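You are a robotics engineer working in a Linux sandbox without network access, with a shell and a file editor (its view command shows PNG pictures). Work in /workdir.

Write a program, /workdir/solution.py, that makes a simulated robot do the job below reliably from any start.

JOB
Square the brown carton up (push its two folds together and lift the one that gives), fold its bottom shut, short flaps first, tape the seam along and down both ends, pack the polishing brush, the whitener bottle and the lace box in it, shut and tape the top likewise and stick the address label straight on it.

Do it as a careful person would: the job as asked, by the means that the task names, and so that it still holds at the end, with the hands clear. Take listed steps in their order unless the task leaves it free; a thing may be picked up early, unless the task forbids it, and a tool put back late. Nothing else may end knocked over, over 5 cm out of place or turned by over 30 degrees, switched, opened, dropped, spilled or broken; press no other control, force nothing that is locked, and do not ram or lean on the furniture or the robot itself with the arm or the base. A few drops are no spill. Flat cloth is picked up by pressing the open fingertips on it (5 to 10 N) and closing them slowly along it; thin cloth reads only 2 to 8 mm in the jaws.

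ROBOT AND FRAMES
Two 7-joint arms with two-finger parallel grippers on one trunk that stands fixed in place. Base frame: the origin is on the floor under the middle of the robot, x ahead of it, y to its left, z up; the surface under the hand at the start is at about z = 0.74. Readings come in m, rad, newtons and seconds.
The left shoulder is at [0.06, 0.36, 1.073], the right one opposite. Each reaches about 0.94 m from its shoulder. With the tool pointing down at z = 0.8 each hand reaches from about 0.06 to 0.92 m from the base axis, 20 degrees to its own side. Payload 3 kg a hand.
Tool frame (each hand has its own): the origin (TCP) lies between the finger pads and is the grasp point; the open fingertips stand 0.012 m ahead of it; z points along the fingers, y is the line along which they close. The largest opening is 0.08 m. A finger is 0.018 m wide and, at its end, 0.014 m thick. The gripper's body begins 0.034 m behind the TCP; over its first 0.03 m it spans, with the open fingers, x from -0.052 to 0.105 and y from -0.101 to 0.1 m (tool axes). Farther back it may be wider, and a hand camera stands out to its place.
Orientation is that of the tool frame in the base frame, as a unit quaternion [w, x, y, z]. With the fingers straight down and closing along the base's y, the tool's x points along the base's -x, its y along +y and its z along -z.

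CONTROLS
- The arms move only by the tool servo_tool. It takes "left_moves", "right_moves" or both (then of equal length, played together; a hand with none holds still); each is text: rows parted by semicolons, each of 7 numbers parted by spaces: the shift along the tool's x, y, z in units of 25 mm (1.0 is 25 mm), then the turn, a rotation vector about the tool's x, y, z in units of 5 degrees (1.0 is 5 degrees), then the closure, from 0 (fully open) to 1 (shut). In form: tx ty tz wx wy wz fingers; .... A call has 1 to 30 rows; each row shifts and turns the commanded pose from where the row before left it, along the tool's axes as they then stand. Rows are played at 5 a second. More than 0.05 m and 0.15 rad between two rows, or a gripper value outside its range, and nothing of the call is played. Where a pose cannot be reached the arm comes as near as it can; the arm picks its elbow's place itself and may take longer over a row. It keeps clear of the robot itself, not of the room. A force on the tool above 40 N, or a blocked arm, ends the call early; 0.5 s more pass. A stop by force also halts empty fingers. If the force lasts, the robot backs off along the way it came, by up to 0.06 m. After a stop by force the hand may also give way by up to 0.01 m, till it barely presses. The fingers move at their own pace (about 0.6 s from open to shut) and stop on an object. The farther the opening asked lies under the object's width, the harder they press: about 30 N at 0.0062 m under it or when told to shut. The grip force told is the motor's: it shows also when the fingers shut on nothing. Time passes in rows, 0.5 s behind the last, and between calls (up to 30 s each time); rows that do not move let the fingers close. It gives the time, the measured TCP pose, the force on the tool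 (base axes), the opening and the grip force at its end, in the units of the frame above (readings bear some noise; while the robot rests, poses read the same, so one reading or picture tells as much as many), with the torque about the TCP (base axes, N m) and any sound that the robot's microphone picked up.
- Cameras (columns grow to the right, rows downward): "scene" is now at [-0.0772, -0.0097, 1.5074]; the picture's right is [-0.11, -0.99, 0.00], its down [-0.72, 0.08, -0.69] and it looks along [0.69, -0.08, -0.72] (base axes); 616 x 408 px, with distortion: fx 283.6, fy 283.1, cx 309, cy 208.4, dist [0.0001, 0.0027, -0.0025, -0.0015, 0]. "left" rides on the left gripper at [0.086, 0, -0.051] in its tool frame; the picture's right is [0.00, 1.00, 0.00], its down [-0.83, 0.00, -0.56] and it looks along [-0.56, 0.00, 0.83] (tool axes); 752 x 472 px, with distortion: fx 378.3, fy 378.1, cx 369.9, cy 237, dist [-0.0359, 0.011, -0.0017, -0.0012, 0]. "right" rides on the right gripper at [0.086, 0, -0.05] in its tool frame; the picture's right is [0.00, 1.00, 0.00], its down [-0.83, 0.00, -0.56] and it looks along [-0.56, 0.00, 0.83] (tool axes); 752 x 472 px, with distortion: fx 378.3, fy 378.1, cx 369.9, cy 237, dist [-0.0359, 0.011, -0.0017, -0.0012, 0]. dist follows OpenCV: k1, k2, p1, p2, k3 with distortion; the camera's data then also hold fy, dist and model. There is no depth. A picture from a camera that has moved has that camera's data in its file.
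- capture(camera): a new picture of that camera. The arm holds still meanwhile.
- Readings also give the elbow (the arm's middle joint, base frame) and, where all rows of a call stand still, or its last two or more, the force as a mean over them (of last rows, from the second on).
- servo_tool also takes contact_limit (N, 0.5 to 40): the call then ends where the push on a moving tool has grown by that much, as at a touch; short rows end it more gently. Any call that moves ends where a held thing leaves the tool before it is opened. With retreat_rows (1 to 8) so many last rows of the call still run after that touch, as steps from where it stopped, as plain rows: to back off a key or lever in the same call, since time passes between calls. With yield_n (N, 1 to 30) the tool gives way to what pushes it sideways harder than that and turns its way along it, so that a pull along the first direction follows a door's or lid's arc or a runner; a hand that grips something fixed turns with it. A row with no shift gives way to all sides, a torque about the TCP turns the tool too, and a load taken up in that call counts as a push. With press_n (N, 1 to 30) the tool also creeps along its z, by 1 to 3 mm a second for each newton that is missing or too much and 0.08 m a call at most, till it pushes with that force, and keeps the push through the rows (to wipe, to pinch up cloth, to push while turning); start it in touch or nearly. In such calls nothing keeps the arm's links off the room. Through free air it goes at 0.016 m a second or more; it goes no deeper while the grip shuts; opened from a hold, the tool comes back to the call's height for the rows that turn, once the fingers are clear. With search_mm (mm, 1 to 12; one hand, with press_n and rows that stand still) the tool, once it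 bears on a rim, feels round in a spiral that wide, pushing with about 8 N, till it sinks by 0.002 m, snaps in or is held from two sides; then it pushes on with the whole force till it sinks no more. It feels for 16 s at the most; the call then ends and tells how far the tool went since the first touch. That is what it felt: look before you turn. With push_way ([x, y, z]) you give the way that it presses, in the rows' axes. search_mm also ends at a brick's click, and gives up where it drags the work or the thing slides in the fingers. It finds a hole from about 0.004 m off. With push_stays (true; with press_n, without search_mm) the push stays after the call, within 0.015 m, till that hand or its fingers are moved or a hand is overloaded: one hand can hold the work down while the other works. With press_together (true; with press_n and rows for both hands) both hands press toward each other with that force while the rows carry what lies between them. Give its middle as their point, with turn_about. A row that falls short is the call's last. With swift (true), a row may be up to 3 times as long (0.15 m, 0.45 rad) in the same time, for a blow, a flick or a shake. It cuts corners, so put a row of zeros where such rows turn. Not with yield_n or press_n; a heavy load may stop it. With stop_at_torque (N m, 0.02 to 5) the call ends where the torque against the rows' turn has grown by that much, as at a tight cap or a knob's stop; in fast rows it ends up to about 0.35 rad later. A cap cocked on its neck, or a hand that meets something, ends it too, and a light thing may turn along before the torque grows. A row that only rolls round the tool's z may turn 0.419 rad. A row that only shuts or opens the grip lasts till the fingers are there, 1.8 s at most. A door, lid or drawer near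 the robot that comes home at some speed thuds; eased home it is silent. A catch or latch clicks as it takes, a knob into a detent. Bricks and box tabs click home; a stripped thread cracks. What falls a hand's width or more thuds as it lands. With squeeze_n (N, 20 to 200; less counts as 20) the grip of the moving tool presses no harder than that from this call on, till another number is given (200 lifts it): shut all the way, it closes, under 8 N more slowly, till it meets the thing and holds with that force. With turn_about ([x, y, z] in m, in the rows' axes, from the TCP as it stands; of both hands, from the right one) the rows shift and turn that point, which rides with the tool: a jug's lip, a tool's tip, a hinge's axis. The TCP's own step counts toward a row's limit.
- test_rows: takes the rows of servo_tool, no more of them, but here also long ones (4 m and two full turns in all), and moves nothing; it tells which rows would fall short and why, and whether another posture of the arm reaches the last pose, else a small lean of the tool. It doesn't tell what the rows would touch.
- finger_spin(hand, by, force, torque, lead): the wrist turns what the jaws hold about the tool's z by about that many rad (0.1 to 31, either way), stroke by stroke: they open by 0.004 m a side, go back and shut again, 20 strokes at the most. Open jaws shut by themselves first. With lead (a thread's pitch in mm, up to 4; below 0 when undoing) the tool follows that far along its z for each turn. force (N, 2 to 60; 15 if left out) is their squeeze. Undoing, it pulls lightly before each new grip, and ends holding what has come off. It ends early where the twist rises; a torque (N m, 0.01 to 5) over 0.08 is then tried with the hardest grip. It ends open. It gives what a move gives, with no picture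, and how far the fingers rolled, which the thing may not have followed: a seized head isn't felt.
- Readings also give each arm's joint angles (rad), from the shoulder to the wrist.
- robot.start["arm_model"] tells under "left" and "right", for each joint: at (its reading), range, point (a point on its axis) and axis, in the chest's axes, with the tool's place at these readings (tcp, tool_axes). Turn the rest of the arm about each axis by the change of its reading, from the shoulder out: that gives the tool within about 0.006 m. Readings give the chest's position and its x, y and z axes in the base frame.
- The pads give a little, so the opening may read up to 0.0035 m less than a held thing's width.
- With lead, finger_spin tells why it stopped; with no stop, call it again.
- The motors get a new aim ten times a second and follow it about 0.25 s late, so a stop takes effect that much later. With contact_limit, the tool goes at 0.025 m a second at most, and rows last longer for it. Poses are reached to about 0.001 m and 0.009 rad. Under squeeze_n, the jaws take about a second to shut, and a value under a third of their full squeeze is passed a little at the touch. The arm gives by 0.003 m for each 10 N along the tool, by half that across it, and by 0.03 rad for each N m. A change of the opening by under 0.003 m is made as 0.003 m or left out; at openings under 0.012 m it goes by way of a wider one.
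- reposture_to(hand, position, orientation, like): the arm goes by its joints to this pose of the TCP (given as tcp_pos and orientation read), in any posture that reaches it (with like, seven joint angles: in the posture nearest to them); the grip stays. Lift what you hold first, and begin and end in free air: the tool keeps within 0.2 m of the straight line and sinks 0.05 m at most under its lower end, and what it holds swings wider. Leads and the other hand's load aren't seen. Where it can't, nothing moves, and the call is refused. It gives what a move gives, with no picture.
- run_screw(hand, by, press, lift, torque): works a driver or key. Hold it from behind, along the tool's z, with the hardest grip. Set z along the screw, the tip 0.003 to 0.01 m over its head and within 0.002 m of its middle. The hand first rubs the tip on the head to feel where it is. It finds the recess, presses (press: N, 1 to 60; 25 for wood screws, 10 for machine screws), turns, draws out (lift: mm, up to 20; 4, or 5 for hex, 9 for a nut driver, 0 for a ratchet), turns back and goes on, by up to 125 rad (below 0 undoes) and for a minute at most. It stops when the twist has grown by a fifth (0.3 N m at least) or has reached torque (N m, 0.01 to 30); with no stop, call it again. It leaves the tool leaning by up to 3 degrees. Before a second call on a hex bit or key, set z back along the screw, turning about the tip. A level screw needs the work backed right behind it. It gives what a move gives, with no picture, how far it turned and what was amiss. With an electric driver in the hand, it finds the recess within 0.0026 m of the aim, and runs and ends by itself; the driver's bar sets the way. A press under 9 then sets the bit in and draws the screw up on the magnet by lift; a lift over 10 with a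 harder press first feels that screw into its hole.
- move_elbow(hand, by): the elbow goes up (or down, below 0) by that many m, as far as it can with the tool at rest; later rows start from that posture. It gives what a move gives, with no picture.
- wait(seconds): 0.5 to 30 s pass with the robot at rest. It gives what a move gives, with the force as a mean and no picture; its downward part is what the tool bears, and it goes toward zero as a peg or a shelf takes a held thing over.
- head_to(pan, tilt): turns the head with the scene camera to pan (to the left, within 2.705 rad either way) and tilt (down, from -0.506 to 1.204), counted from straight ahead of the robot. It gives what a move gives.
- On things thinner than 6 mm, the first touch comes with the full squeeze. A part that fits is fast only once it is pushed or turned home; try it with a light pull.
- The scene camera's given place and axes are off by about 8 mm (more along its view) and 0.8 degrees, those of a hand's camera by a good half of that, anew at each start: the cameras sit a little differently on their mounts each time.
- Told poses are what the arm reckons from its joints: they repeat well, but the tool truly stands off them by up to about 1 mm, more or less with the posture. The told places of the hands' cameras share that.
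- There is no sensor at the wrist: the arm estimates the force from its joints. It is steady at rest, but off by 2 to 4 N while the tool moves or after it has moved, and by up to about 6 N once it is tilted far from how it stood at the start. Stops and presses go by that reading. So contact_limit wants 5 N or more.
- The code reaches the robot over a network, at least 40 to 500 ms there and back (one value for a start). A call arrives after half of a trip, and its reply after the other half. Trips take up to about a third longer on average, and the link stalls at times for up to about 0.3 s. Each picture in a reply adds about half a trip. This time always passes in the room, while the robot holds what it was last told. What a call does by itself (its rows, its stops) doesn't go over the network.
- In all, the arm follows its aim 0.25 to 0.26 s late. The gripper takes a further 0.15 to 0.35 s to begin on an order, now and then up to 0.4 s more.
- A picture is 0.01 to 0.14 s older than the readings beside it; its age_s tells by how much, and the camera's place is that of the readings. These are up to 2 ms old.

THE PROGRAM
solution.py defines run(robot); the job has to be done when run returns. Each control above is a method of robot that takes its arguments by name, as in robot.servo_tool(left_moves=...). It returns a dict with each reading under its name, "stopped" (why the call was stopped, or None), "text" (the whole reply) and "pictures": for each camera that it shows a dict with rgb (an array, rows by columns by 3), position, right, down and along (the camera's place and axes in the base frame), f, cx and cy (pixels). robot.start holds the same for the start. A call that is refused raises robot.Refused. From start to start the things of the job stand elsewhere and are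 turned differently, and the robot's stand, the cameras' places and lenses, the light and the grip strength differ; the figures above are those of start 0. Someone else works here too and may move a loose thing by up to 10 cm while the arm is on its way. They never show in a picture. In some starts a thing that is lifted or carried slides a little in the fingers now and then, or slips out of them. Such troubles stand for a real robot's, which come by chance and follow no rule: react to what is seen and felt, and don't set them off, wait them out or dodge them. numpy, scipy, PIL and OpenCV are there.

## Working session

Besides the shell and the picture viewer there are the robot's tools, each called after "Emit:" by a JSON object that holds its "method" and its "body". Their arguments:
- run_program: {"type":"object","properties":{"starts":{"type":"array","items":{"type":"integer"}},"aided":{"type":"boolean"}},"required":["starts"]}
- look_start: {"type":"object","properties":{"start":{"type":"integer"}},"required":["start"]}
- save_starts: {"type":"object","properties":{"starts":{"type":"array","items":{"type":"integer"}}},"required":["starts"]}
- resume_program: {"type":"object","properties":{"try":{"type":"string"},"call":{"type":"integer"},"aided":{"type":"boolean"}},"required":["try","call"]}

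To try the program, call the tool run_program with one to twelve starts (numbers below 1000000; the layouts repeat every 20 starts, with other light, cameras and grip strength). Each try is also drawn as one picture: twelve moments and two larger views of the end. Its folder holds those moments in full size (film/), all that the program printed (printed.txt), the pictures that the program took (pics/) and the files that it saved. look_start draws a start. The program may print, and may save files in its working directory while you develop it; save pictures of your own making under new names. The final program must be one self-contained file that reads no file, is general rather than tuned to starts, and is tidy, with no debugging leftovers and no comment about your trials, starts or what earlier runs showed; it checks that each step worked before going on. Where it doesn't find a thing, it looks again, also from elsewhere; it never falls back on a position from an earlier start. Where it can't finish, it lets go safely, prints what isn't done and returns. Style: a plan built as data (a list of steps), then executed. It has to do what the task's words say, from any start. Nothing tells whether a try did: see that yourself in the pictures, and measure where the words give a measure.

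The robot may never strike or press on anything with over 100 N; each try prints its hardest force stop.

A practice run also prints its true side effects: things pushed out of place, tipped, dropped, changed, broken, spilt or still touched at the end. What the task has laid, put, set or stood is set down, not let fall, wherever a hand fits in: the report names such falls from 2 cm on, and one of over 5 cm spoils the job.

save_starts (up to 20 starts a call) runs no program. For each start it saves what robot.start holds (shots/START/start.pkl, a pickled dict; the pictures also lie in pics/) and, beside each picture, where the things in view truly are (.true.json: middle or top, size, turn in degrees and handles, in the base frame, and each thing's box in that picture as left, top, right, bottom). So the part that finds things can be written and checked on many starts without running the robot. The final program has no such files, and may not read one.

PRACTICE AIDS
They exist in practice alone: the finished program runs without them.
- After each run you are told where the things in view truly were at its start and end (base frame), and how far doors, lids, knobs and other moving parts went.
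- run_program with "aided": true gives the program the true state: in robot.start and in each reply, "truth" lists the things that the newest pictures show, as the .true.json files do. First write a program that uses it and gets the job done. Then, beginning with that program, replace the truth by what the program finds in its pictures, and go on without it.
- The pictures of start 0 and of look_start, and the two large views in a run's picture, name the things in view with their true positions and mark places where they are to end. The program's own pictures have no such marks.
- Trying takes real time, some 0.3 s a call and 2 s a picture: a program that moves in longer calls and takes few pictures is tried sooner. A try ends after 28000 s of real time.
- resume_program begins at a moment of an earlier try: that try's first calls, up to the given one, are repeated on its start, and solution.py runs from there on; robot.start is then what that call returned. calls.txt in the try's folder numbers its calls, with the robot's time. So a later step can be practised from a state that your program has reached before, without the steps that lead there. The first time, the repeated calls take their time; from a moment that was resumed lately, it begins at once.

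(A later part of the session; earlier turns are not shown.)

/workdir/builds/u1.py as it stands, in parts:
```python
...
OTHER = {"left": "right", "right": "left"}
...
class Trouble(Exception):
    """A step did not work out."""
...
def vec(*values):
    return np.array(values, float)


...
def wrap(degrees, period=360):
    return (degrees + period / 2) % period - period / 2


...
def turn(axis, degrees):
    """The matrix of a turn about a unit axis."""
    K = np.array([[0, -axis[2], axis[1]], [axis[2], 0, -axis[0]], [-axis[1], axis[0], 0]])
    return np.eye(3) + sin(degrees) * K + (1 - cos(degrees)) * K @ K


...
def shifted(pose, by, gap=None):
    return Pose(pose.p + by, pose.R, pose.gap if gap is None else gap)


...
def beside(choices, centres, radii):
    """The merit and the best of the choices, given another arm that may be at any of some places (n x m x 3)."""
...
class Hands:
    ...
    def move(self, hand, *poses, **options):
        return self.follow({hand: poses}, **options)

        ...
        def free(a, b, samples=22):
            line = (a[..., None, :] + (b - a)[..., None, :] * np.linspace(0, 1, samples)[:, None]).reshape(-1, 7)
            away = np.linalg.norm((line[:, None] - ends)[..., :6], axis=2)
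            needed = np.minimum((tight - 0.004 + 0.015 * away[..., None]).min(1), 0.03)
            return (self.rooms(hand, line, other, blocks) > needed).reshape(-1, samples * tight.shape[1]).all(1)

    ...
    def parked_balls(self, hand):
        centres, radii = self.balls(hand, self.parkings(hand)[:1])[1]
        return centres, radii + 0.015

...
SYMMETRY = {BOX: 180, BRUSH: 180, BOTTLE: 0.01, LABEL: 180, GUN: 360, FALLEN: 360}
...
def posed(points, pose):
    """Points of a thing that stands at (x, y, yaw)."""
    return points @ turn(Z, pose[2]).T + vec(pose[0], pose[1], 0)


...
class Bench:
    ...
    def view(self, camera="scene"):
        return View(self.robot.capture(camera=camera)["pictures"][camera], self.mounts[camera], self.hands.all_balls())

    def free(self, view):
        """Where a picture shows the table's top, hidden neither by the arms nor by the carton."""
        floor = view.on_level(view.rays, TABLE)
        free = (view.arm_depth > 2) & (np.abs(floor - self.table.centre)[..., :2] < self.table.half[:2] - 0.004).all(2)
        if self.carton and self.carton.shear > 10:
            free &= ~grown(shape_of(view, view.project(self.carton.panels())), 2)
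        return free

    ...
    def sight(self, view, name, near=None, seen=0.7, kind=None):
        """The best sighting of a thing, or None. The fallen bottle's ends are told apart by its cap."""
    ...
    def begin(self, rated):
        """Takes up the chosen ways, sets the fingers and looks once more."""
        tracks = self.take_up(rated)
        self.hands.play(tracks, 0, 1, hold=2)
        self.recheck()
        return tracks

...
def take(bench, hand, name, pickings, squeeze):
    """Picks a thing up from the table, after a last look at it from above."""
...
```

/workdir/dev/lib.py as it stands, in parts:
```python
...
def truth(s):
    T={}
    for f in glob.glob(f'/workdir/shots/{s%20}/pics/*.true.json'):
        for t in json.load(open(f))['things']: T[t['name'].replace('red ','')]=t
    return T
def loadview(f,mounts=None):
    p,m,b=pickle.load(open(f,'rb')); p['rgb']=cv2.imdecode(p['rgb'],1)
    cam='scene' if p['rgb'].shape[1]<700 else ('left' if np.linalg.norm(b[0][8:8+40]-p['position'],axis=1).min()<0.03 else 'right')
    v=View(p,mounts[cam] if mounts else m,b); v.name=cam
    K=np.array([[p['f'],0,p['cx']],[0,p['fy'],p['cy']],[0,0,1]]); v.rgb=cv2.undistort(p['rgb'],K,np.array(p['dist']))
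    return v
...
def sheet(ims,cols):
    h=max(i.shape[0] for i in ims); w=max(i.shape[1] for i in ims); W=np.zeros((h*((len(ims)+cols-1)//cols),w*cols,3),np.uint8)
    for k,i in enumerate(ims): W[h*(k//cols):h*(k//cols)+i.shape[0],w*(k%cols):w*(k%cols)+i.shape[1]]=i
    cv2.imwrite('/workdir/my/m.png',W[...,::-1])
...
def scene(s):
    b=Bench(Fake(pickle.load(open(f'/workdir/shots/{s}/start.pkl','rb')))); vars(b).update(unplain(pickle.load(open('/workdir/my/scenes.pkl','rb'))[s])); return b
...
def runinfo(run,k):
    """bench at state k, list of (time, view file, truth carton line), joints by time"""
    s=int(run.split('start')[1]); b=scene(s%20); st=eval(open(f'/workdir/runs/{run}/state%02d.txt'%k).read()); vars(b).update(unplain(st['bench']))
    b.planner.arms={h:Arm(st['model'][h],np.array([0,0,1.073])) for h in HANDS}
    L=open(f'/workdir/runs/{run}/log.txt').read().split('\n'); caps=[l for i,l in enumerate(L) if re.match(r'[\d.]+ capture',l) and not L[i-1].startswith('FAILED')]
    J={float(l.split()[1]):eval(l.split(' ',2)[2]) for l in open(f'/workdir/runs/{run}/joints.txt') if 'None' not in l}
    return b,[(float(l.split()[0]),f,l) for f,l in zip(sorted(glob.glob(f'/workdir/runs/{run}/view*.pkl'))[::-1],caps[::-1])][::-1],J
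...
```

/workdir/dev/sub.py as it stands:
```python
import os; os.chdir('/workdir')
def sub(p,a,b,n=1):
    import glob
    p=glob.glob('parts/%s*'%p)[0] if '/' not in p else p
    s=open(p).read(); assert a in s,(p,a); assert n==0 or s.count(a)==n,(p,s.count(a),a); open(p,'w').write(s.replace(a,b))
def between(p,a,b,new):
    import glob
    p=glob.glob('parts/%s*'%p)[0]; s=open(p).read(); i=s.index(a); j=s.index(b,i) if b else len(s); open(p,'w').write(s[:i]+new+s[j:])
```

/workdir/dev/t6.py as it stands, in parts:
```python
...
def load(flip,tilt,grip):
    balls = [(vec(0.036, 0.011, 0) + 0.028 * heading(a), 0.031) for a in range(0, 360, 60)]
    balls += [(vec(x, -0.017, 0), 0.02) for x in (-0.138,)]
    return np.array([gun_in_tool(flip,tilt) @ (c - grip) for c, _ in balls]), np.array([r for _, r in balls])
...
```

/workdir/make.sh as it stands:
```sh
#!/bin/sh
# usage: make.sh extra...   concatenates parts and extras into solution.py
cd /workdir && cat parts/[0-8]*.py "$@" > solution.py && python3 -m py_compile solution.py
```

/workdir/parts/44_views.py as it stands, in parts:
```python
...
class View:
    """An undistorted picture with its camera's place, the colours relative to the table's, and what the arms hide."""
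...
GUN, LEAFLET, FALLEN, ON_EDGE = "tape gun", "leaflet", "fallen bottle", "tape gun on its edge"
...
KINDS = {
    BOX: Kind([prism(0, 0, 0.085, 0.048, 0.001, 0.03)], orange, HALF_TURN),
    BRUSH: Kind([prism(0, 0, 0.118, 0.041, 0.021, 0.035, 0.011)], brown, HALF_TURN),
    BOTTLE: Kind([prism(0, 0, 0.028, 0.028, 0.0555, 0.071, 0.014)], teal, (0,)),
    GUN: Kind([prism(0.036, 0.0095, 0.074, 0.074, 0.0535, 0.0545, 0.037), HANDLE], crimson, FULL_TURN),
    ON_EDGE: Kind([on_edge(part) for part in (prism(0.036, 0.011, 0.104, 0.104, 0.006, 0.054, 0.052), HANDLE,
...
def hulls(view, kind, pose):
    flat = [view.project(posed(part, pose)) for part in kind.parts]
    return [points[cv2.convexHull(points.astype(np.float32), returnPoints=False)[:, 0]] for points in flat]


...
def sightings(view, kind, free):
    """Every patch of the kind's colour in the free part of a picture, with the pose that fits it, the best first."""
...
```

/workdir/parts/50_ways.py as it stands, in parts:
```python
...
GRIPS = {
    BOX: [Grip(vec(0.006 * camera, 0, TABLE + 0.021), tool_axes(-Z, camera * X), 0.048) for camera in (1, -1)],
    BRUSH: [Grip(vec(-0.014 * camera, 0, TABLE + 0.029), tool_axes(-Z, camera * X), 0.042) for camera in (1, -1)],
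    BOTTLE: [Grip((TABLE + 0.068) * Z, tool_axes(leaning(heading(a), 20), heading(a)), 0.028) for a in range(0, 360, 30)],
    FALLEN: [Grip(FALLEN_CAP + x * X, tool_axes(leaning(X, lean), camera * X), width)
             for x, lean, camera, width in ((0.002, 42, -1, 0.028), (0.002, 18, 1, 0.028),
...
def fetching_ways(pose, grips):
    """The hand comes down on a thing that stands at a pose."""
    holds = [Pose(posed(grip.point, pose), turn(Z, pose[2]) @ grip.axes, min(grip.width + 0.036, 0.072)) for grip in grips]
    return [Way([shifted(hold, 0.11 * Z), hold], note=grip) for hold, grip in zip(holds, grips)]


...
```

```bash
cd /workdir && sed -n 1,60p parts/44_views.py | grep -n "class View" -A28; cat > dev/f59.py <<'EOF'
exec(open('/workdir/dev/lib.py').read())
# gun sightings in the saved pictures of a run without harness: f59.py RUN NAME...
run=sys.argv[1]; b=scene(int(run.split('start')[1])%20); b.carton=None; ims=[]
for n in sys.argv[2:]:
    p=json.load(open(f'/workdir/runs/{run}/pics/{n}.json')); p['rgb']=cv2.imread(f'/workdir/runs/{run}/pics/{n}.png')[...,::-1].copy()
    v=View(p,np.zeros(6),[np.array([[0,0,3.]]),np.array([.01])])
    K=np.array([[p['f'],0,p['cx']],[0,p['fy'],p['cy']],[0,0,1]]); im=cv2.undistort(p['rgb'],K,np.array(p['dist']))
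    for s in sightings(v,KINDS[GUN],b.free(v))[:1]:
        print(n,p['position'],s.pose,'%.2f %.2f'%(s.match,s.seen))
        for h in hulls(v,KINDS[GUN],s.pose): cv2.polylines(im,[h.round().astype(np.int32)],True,(0,255,0))
        for q in s.outline: cv2.circle(im,tuple(q.astype(int)),1,(0,0,255))
    ims.append(cv2.resize(im,(600,377)))
sheet(ims,2)
EOF
python3 dev/f59.py 094_start171 148_right 419_right 430_right 534_right 533_scene 541_scene
```

```text
4:class View:
5-    """An undistorted picture with its camera's place, the colours relative to the table's, and what the arms hide."""
6-
7-    def __init__(self, picture, mount, balls):
8-        self.mount = mount
9-        self.told_place = np.array(picture["position"])
10-        self.told_axes = np.column_stack([picture[axis] for axis in ("right", "down", "along")])
11-        self.focus = vec(picture["f"], picture.get("fy", picture["f"]))
12-        self.centre = vec(picture["cx"], picture["cy"])
13-        K = np.array([[self.focus[0], 0, self.centre[0]], [0, self.focus[1], self.centre[1]], [0, 0, 1]])
14-        rgb = cv2.undistort(np.asarray(picture["rgb"], np.float32), K, np.array(picture.get("dist", np.zeros(5))))
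15-        self.size = np.array(rgb.shape[1::-1])
16-        red, green, blue = np.moveaxis(np.log(cv2.GaussianBlur(rgb, (0, 0), 0.8) + 8), 2, 0)
17-        colour = np.dstack([green, red - green, blue - green])
18-        self.rays = self.ray(np.dstack(np.meshgrid(*(np.arange(n) for n in self.size))))
19-        self.arm_depth = self.depth_of(*balls)
20-        wood = (np.abs(colour - vec(4.9, 0.1, -0.35)) < vec(1.1, 0.22, 0.26)).all(2) & (self.arm_depth > 2)
21-        self.colour = (colour - (np.median(colour[wood], 0) if wood.any() else 0)).astype(np.float32)
22-        redness = self.colour[..., 1] - 0.5 * self.colour[..., 2]
23-        self.tone = np.dstack([2 * np.exp(self.colour[..., 0] / 2), 2.5 * redness])
24-        self.redness = cv2.GaussianBlur(redness, (0, 0), 1.2)
25-
26-    def camera(self):
27-        """The camera's place and axes, set right by what is known of its mount."""
28-        return (self.told_place + self.told_axes @ self.mount[:3],
29-                self.told_axes @ cv2.Rodrigues(self.mount[3:].copy())[0])
30-
31-    def ray(self, pixels):
32-        flat = (pixels - self.centre) / self.focus
148_right [0.4679, -0.7398, 0.9094] [ 0.593 -0.679 19.819] 0.93 0.46
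419_right [0.4679, -0.7399, 0.9096] [ 0.595 -0.679 19.834] 0.93 0.48
430_right [0.477, -0.7374, 0.909] [ 0.595 -0.678 20.092] 0.93 0.40
534_right [0.4762, -0.7373, 0.9091] [ 0.596 -0.679 19.999] 0.93 0.41
533_scene [-0.0771, -0.0123, 1.508] [ 0.589 -0.683 17.604] 0.74 1.11
541_scene [-0.0771, -0.0123, 1.508] [ 0.591 -0.682 18.105] 0.98 1.09
```

View /workdir/my/m.png

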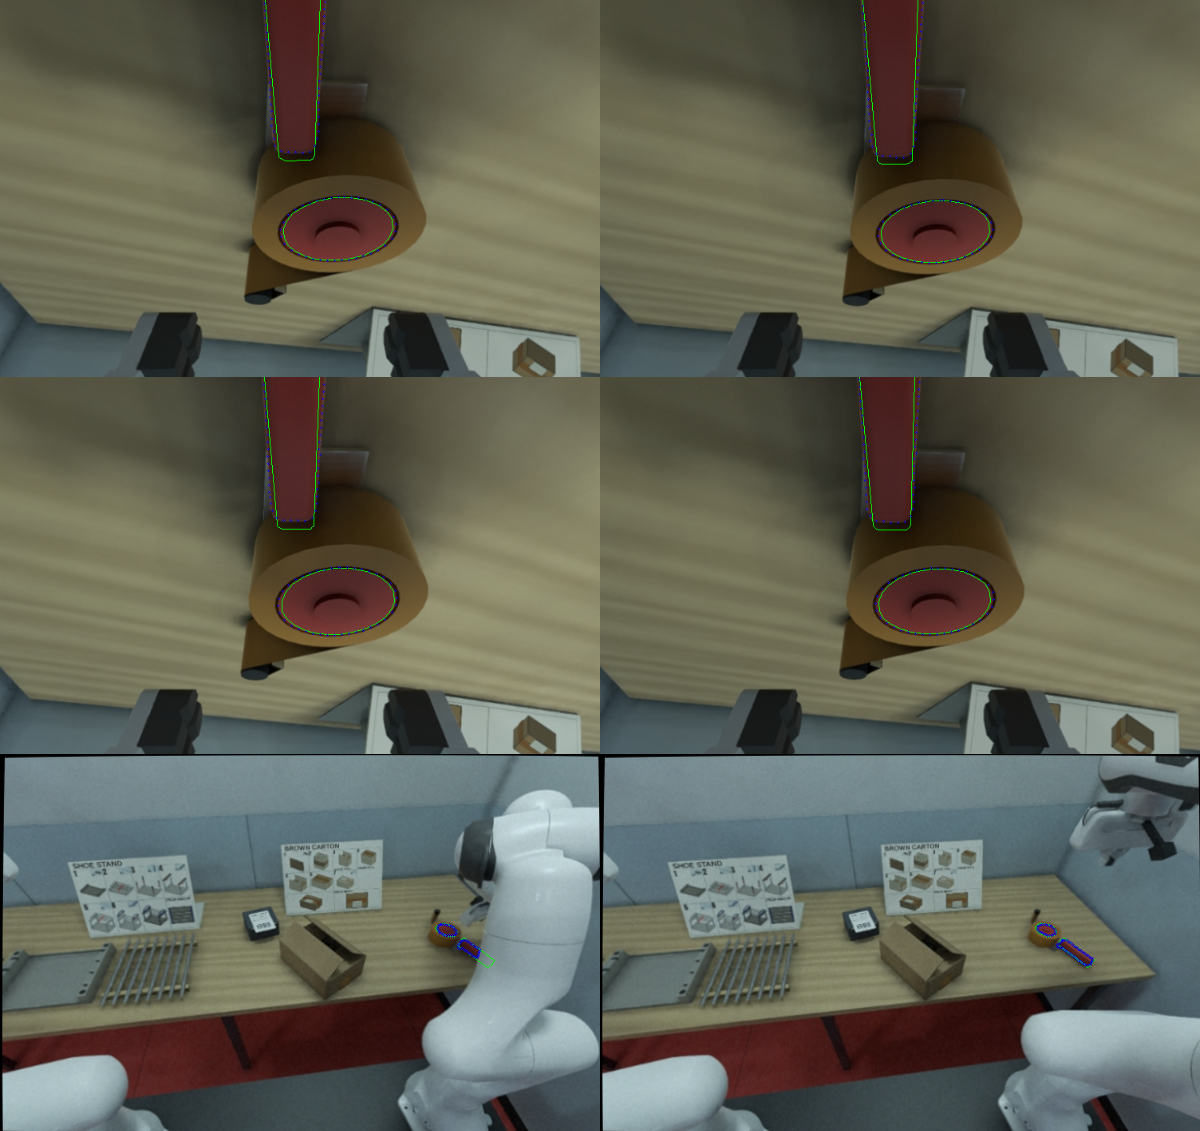

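```bash
cd /workdir && cat > dev/f60.py <<'EOF'
exec(open('/workdir/dev/lib.py').read())
# the close look before the first pick of the gun: believed and sighted pose against the truth, in the gun's axes
for d in sorted(sum((glob.glob('/workdir/runs/%s_start*'%r) for r in sys.argv[1:]),[])):
    run=d.split('/')[-1]
    try: b,V,_=runinfo(run,3)
    except Exception: continue
    L=open(d+'/log.txt').read().split('\n'); i=next((k for k,l in enumerate(L) if l.startswith('## 3 tape_seam')),None)
    if i is None: continue
    t=next(float(l.split()[0]) for l in L[i:] if "capture {'camera': 'right'}" in l)
    f=next(f for tt,f,l in V if tt==t and "'right'" in l[:40]); v=loadview(f)
    T=truth(int(run.split('start')[1])).get('tape gun')
    if not T: continue
    c=T.get('centre') or T['middle']; true=vec(c[0],c[1],T.get('yaw',T.get('turn')))
    s=b.sight(v,GUN,b.things[GUN],seen=0.15)
    def err(p):
        g=GRIPS[GUN][0].point; e=(posed(g,p)-posed(g,true))@turn(Z,true[2]); return '%5.1f %5.1f %5.1f'%(1000*e[0],1000*e[1],wrap(p[2]-true[2]))
    print(run,'believed',err(b.things[GUN]),'| close',s and err(s.pose),s and '%.2f'%s.seen)
EOF
python3 - <<'EOF'
import json,glob
for f in glob.glob('/workdir/shots/3/pics/*.true.json'):
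    for t in json.load(open(f))['things']:
        if 'gun' in t['name']: print(t)
EOF
python3 dev/f60.py 083 087 089 090
```

```text
{'name': 'red tape gun', 'centre': [0.473, -0.654, 0.769], 'size': [0.307, 0.125, 0.058], 'yaw': -8.0, 'tilt': 0, 'foot_top_z': [0.74, 0.798], 'handles': [[0.378, -0.659, 0.769]], 'box': [420, 136, 470, 204]}
{'name': 'red tape gun', 'centre': [0.473, -0.654, 0.769], 'size': [0.307, 0.125, 0.058], 'yaw': -8.0, 'tilt': 0, 'foot_top_z': [0.74, 0.798], 'handles': [[0.378, -0.659, 0.769]], 'box': [92, 48, 235, 326]}
{'name': 'red tape gun', 'centre': [0.473, -0.654, 0.769], 'size': [0.307, 0.125, 0.058], 'yaw': -8.0, 'tilt': 0, 'foot_top_z': [0.74, 0.798], 'handles': [[0.378, -0.659, 0.769]]}
083_start83 believed   0.2  -1.1   0.2 | close   2.7  -0.1   0.6 0.31
083_start89 believed   1.4  -0.7   0.1 | close   1.2  -1.9   0.2 0.96
083_start98 believed   0.8  -0.4   0.5 | close   0.3  -0.5   0.4 0.98
087_start127 believed  -0.6   0.1  -0.3 | close   2.7  -0.0   0.1 0.34
087_start130 believed   0.0   0.6   0.5 | close  -0.2   0.7   0.9 0.96
087_start132 believed  -0.1   1.0  -0.6 | close   1.1   1.4  -0.7 0.37
087_start138 believed   1.0   0.9   0.2 | close   4.1  -0.3   0.2 0.37
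089_start143 believed   1.3   0.5   0.4 | close   2.3  -0.2   0.4 0.34
089_start149 believed   0.6   0.2   0.4 | close   3.3   0.1   0.6 0.41
090_start149 believed   0.6   0.2   0.5 | close   3.1   0.0   0.5 0.41
```

```bash
cd /workdir && cat > dev/ends.py <<'EOF'
import sys,glob,json,cv2,numpy as np
# per try: the last four looks at the tape's ends (bottom, top) and the carton at the end
rows=[]
for d in sorted(sum((glob.glob('/workdir/runs/%s'%r.replace(':','_start')) for r in sys.argv[1:]),[])):
    looks=[]
    for f in sorted(glob.glob(d+'/pics/*.json'),key=lambda f:int(f.split('/')[-1].split('_')[0])):
        p=json.load(open(f)); n=int(f.split('/')[-1].split('_')[0])
        if 'scene' in f: last=f; continue
        if n>60 and 1.0<p['position'][2]<1.2 and p['along'][2]>-0.97: looks.append((f,p))
    tiles=[]
    for f,p in ([l for l in looks if l[1]['position'][2]>1.105][-2:]+[l for l in looks if l[1]['position'][2]<=1.105][-2:]):
        im=cv2.imread(f[:-4]+'png'); im=im[::-1,::-1] if p['down'][2]>0 else im
        tiles.append(cv2.resize(im[20:452,120:632],(213,180),interpolation=cv2.INTER_AREA))
    tiles+=[np.zeros((180,213,3),np.uint8)]*(4-len(tiles))
    tiles.append(cv2.resize(cv2.imread(last[:-4]+'png')[90:290,130:570],(396,180),interpolation=cv2.INTER_AREA))
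    row=np.hstack(tiles).copy(); row=(255*(row/255.)**0.8).astype(np.uint8); cv2.putText(row,d.split('start')[1],(3,16),0,0.6,(0,255,255),2); rows.append(row)
cv2.imwrite('/workdir/my/m.png',np.vstack(rows))
EOF
python3 dev/ends.py '094:16[0-5]'; cp my/m.png my/m1.png; python3 dev/ends.py '094:16[6-9]' 094:170
```

```text
(no output)
```

View /workdir/my/m1.png

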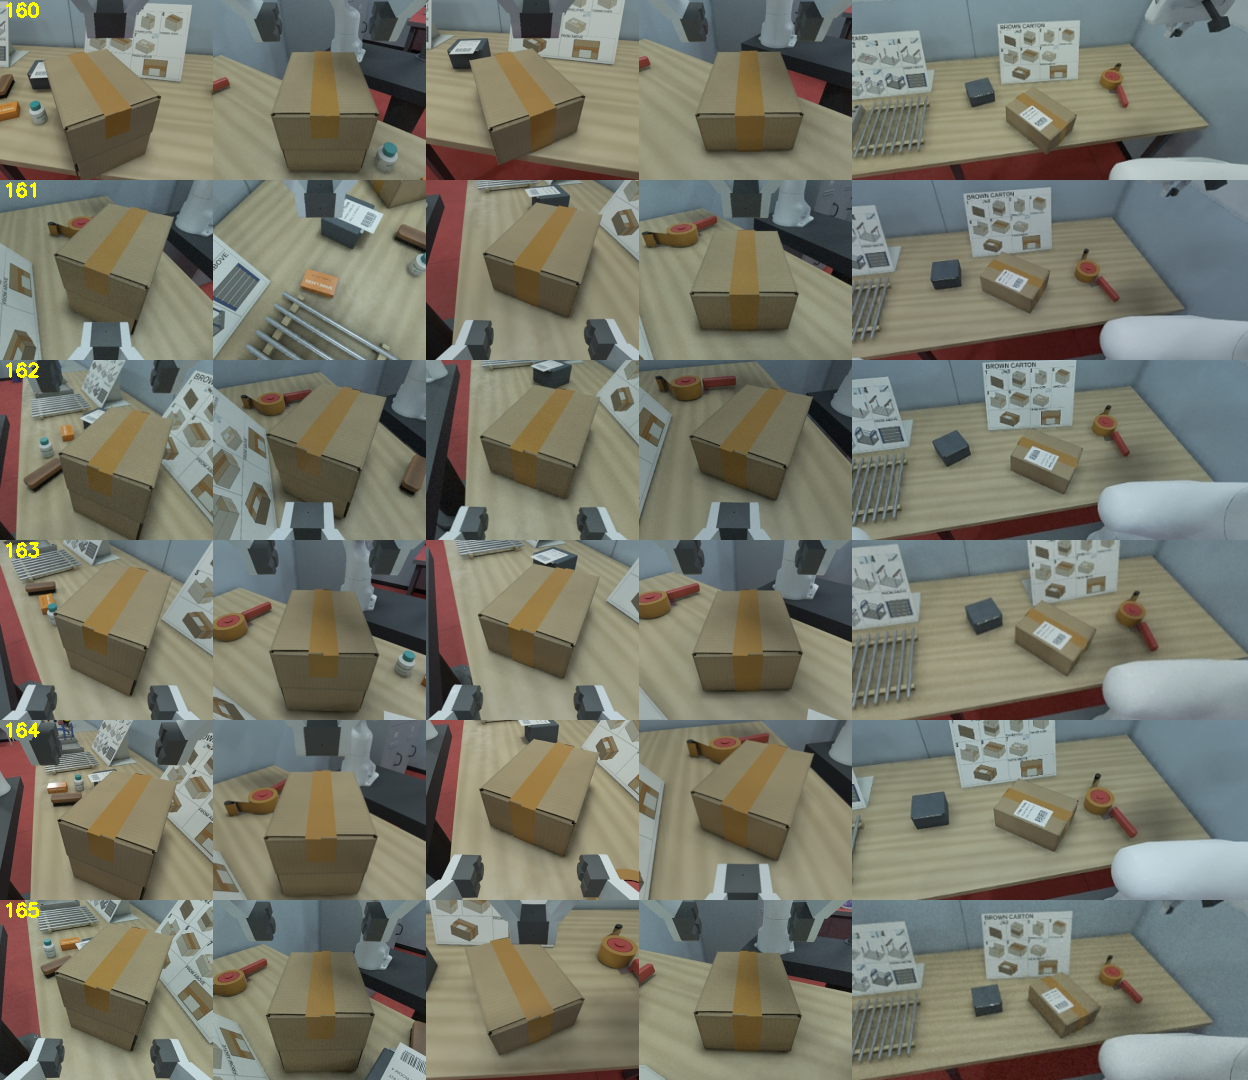

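View /workdir/my/m.png

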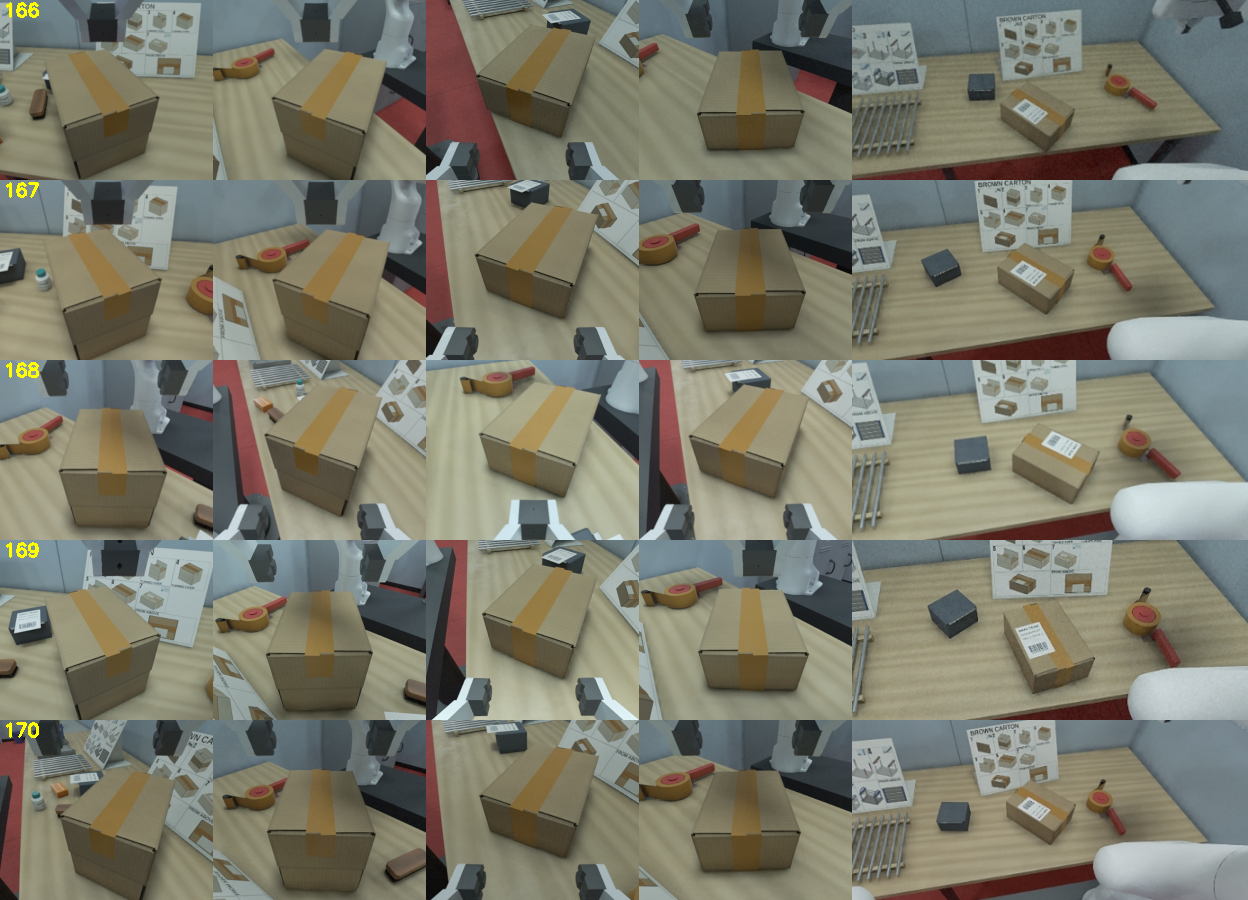

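```bash
cd /workdir && python3 - <<'EOF'
exec(open('dev/sub.py').read())
between('71','def take(','    hands.grip({hand: 0}, hold=6','''def take(bench, hand, name, pickings, squeeze):
    """Picks a thing up from the table, after a last look at it from above. A look at only a part of it is a rough one."""
    def in_doubt(why):
        bench.lost[name] = bench.things.pop(name)
        return Trouble(why)

    hands, pose = bench.hands, bench.things[name]
    merit, choice = beside(pickings, *hands.parked_balls(OTHER[hand]))
    bench.begin((merit, choice and {hand: choice}))
    seen = bench.sight(bench.view(hand), name, pose, seen=0.15)
    if seen:
        change, whole = vec(*(seen.pose - pose)[:2], wrap(seen.pose[2] - pose[2], SYMMETRY[name])), seen.seen > 0.85
        if np.linalg.norm(change[:2]) > (0.008 if whole else 0.015) or abs(change[2]) > 8:
            bench.things[name] = seen.pose
            raise (Trouble if whole else in_doubt)(f"the {name} has been moved")
        pose = pose + change * whole
    elif name not in bench.found_again:
        raise in_doubt(f"the {name} is not under the hand")
    grip = choice.way.note
    hold = fetching_ways(pose, [grip])[0].poses[1]
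    hands.move(hand, shifted(hold, 0.055 * Z), step=0.015)
    if hands.move(hand, hold, step=0.005, hold=1, contact_limit=10):
        raise in_doubt(f"the {hand} hand met something above the {name}")
''')
EOF
grep -l "no free way" runs/08[3-9]*/log.txt runs/09*/log.txt; for r in $(grep -l "no free way" runs/08[3-9]*/log.txt); do grep -B4 "^FAILED.*no free way" $r | cut -c1-110 | head -10; done
```

```text
runs/083_start98/log.txt
runs/086_start99/log.txt
runs/087_start132/log.txt
runs/087_start136/log.txt
runs/087_start138/log.txt
runs/089_start139/log.txt
runs/089_start151/log.txt
runs/090_start151/log.txt
REFUSED reposture_to {'hand': 'right', 'position': array([ 0.607, -0.162,  0.997]), 'orientation': array([-0. 
REFUSED reposture_to {'hand': 'right', 'position': array([ 0.607, -0.162,  0.997]), 'orientation': array([-0. 
476.1 reposture_to {'hand': 'right'} l p[0.594, -0.0456, 1.0917] F[-1.4, -0.5, 0.6] g0.0/31 r p[0.6062, -0.189
REFUSED reposture_to {'hand': 'right', 'position': array([ 0.607, -0.162,  0.997]), 'orientation': array([-0. 
FAILED 4 make_room t=476 Trouble('the arms found no free way') ['make_room:2211', 'carry:2040', 'begin:1639', 
OTHER POSTURE [ 1.06  0.02 -0.87  2.29 -0.13  0.7  -2.43] [0.782, 0.017, -0.59, 2.292, -0.141, 0.696, -2.426]
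1651.9 reposture_to {'hand': 'right'} l p[0.4008, 0.5188, 1.2199] F[1.9, 0.3, -0.2] g0.0/7 r p[0.5952, -0.266,
OTHER POSTURE [ 1.06  0.02 -0.87  2.29 -0.13  0.7  -2.43] [0.782, 0.017, -0.59, 2.292, -0.141, 0.696, -2.426]
1653.2 reposture_to {'hand': 'right'} l p[0.4008, 0.5188, 1.2199] F[2.0, 0.3, -0.2] g0.0/7 r p[0.5952, -0.266,
FAILED 6 pack t=1653 Trouble('the arms found no free way') ['pack:2424', 'begin:1663', 'take_up:1658', 'take_u
REFUSED reposture_to {'hand': 'right', 'position': array([ 0.528, -0.168,  0.914]), 'orientation': array([-0. 
REFUSED reposture_to {'hand': 'right', 'position': array([ 0.528, -0.168,  0.914]), 'orientation': array([-0. 
1119.7 reposture_to {'hand': 'right'} l p[0.518, -0.0518, 1.0078] F[1.9, -1.0, 2.5] g0.0/21 r p[0.5374, -0.193
REFUSED reposture_to {'hand': 'right', 'position': array([ 0.528, -0.168,  0.914]), 'orientation': array([-0. 
FAILED 10 make_room t=1120 Trouble('the arms found no free way') ['make_room:2260', 'carry:2088', 'begin:1668'
379.9 capture {'camera': 'scene'}  [0.582, -0.266, 0.876] 45.0/90 LBF=92 LW=91 FBF=50 BBF=47
## 2 need
#= 2 need t=380 real 0 cpu 0 bottom up 0.5215 -0.2064 yaw 44.7 sh 91.6 fl [33. 90. 44. 88.] | [0.582, -0.266, 
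## 2 make_room
FAILED 2 make_room t=380 Trouble('the arms found no free way') ['make_room:2260', 'carry:2088', 'begin:1668', 
REFUSED reposture_to {'hand': 'right', 'position': array([ 0.602, -0.079,  0.997]), 'orientation': array([-0. 
OTHER POSTURE [ 0.34  0.21  0.09  1.94 -0.03  0.99  0.34] [0.288, 0.208, 0.145, 1.941, -0.049, 0.995, 0.351]
503.2 reposture_to {'hand': 'right'} l p[0.591, 0.0373, 1.0919] F[0.3, -1.4, -0.5] g0.0/20 r p[0.6072, -0.1141
REFUSED reposture_to {'hand': 'right', 'position': array([ 0.602, -0.079,  0.997]), 'orientation': array([-0. 
FAILED 4 make_room t=503 Trouble('the arms found no free way') ['make_room:2260', 'carry:2088', 'begin:1668', 
--
REFUSED reposture_to {'hand': 'left', 'position': array([ 0.399, -0.267,  0.989]), 'orientation': array([-0.38
1110.0 reposture_to {'hand': 'right'} l p[0.4025, -0.2685, 0.9895] F[0.1, 1.9, 0.4] g0.3/25 r p[0.5149, -0.172
REFUSED reposture_to {'hand': 'left', 'position': array([ 0.396, -0.265,  0.988]), 'orientation': array([-0.38
REFUSED reposture_to {'hand': 'left', 'position': array([ 0.399, -0.267,  0.989]), 'orientation': array([-0.38
1343.5 reposture_to {'hand': 'left'} l p[0.669, 0.19, 1.1908] F[0.4, -1.7, -1.5] g80.0/0 r p[0.5507, -0.3753, 
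1346.2 reposture_to {'hand': 'left'} l p[0.3998, 0.5205, 1.221] F[-0.2, -2.4, -1.9] g80.0/0 r p[0.5506, -0.375
1352.2 servo_tool {'right_moves': 27} l p[0.3998, 0.5202, 1.2208] F[-1.5, -1.5, -1.6] g80.0/0 r p[0.656, -0.21
1354.4 servo_tool {'left_moves': 4} l p[0.4003, 0.5203, 1.2203] F[-1.1, -1.9, -0.3] g0.0/28 r p[0.6561, -0.210
FAILED 3 tape_seam t=1354 Trouble('the arms found no free way') ['tape_seam:2322', 'press_down:2272', 'take_up
OTHER POSTURE [-0.03 -0.02  0.21  2.28  0.21  0.95  1.12] [0.262, -0.021, -0.08, 2.283, 0.201, 0.944, 1.126]
1011.4 reposture_to {'hand': 'right'} l p[0.3998, 0.5197, 1.22] F[-0.9, -2.5, 1.1] g64.1/0 r p[0.5475, -0.2464
OTHER POSTURE [-0.03 -0.02  0.21  2.28  0.21  0.95  1.12] [0.262, -0.021, -0.08, 2.283, 0.201, 0.944, 1.126]
1012.8 reposture_to {'hand': 'right'} l p[0.3998, 0.5197, 1.22] F[-1.0, -2.5, 1.1] g64.1/0 r p[0.5475, -0.2464
FAILED 6 pack t=1013 Trouble('the arms found no free way') ['pack:2432', 'begin:1668', 'take_up:1663', 'take_u
```

```bash
cd /workdir && python3 - <<'EOF'
import re,glob
# runs of reposture calls that end in a wait (= let_go) in the unaided tries
for s in (161,164,167,169):
    L=[l.split() for l in open(f'runs/094_start{s}/calls.txt') if l[0].isdigit()]
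    for i,l in enumerate(L):
        if l[3]=='wait' and L[i-1][3]=='servo_tool' and L[i-2][3]!='servo_tool':
            print(s,l[0],' '.join('%s@%s'%(x[3][:4],x[1]) for x in L[i-10:i+1]))
EOF
```

```text
161 288 serv@592.8 capt@593.0 capt@593.7 serv@595.4 serv@598.5 serv@601.5 serv@603.8 repo@606.0 repo@607.5 serv@608.4 wait@610.1
161 456 serv@951.4 serv@952.5 serv@953.5 serv@954.6 serv@955.7 serv@959.8 serv@962.5 serv@964.0 repo@968.4 serv@970.8 wait@972.5
164 253 capt@527.3 repo@529.8 repo@532.5 repo@534.4 capt@534.6 repo@538.2 repo@540.3 repo@542.1 repo@544.1 serv@545.2 wait@546.9
167 487 serv@1009.8 serv@1013.7 serv@1016.1 repo@1019.0 repo@1020.6 repo@1022.4 repo@1024.2 repo@1025.5 repo@1027.0 serv@1028.9 wait@1030.6
169 200 test@405.1 capt@405.1 serv@408.5 repo@410.1 repo@412.1 repo@413.4 repo@414.5 repo@415.5 repo@416.4 serv@417.2 wait@418.7
169 590 repo@1131.2 capt@1131.3 repo@1133.6 repo@1136.4 capt@1136.5 repo@1168.0 repo@1169.6 repo@1171.8 repo@1173.3 serv@1174.1 wait@1175.6
```

```bash
cd /workdir && ./make.sh && cp solution.py builds/u2.py
```

```text
(no output)
```

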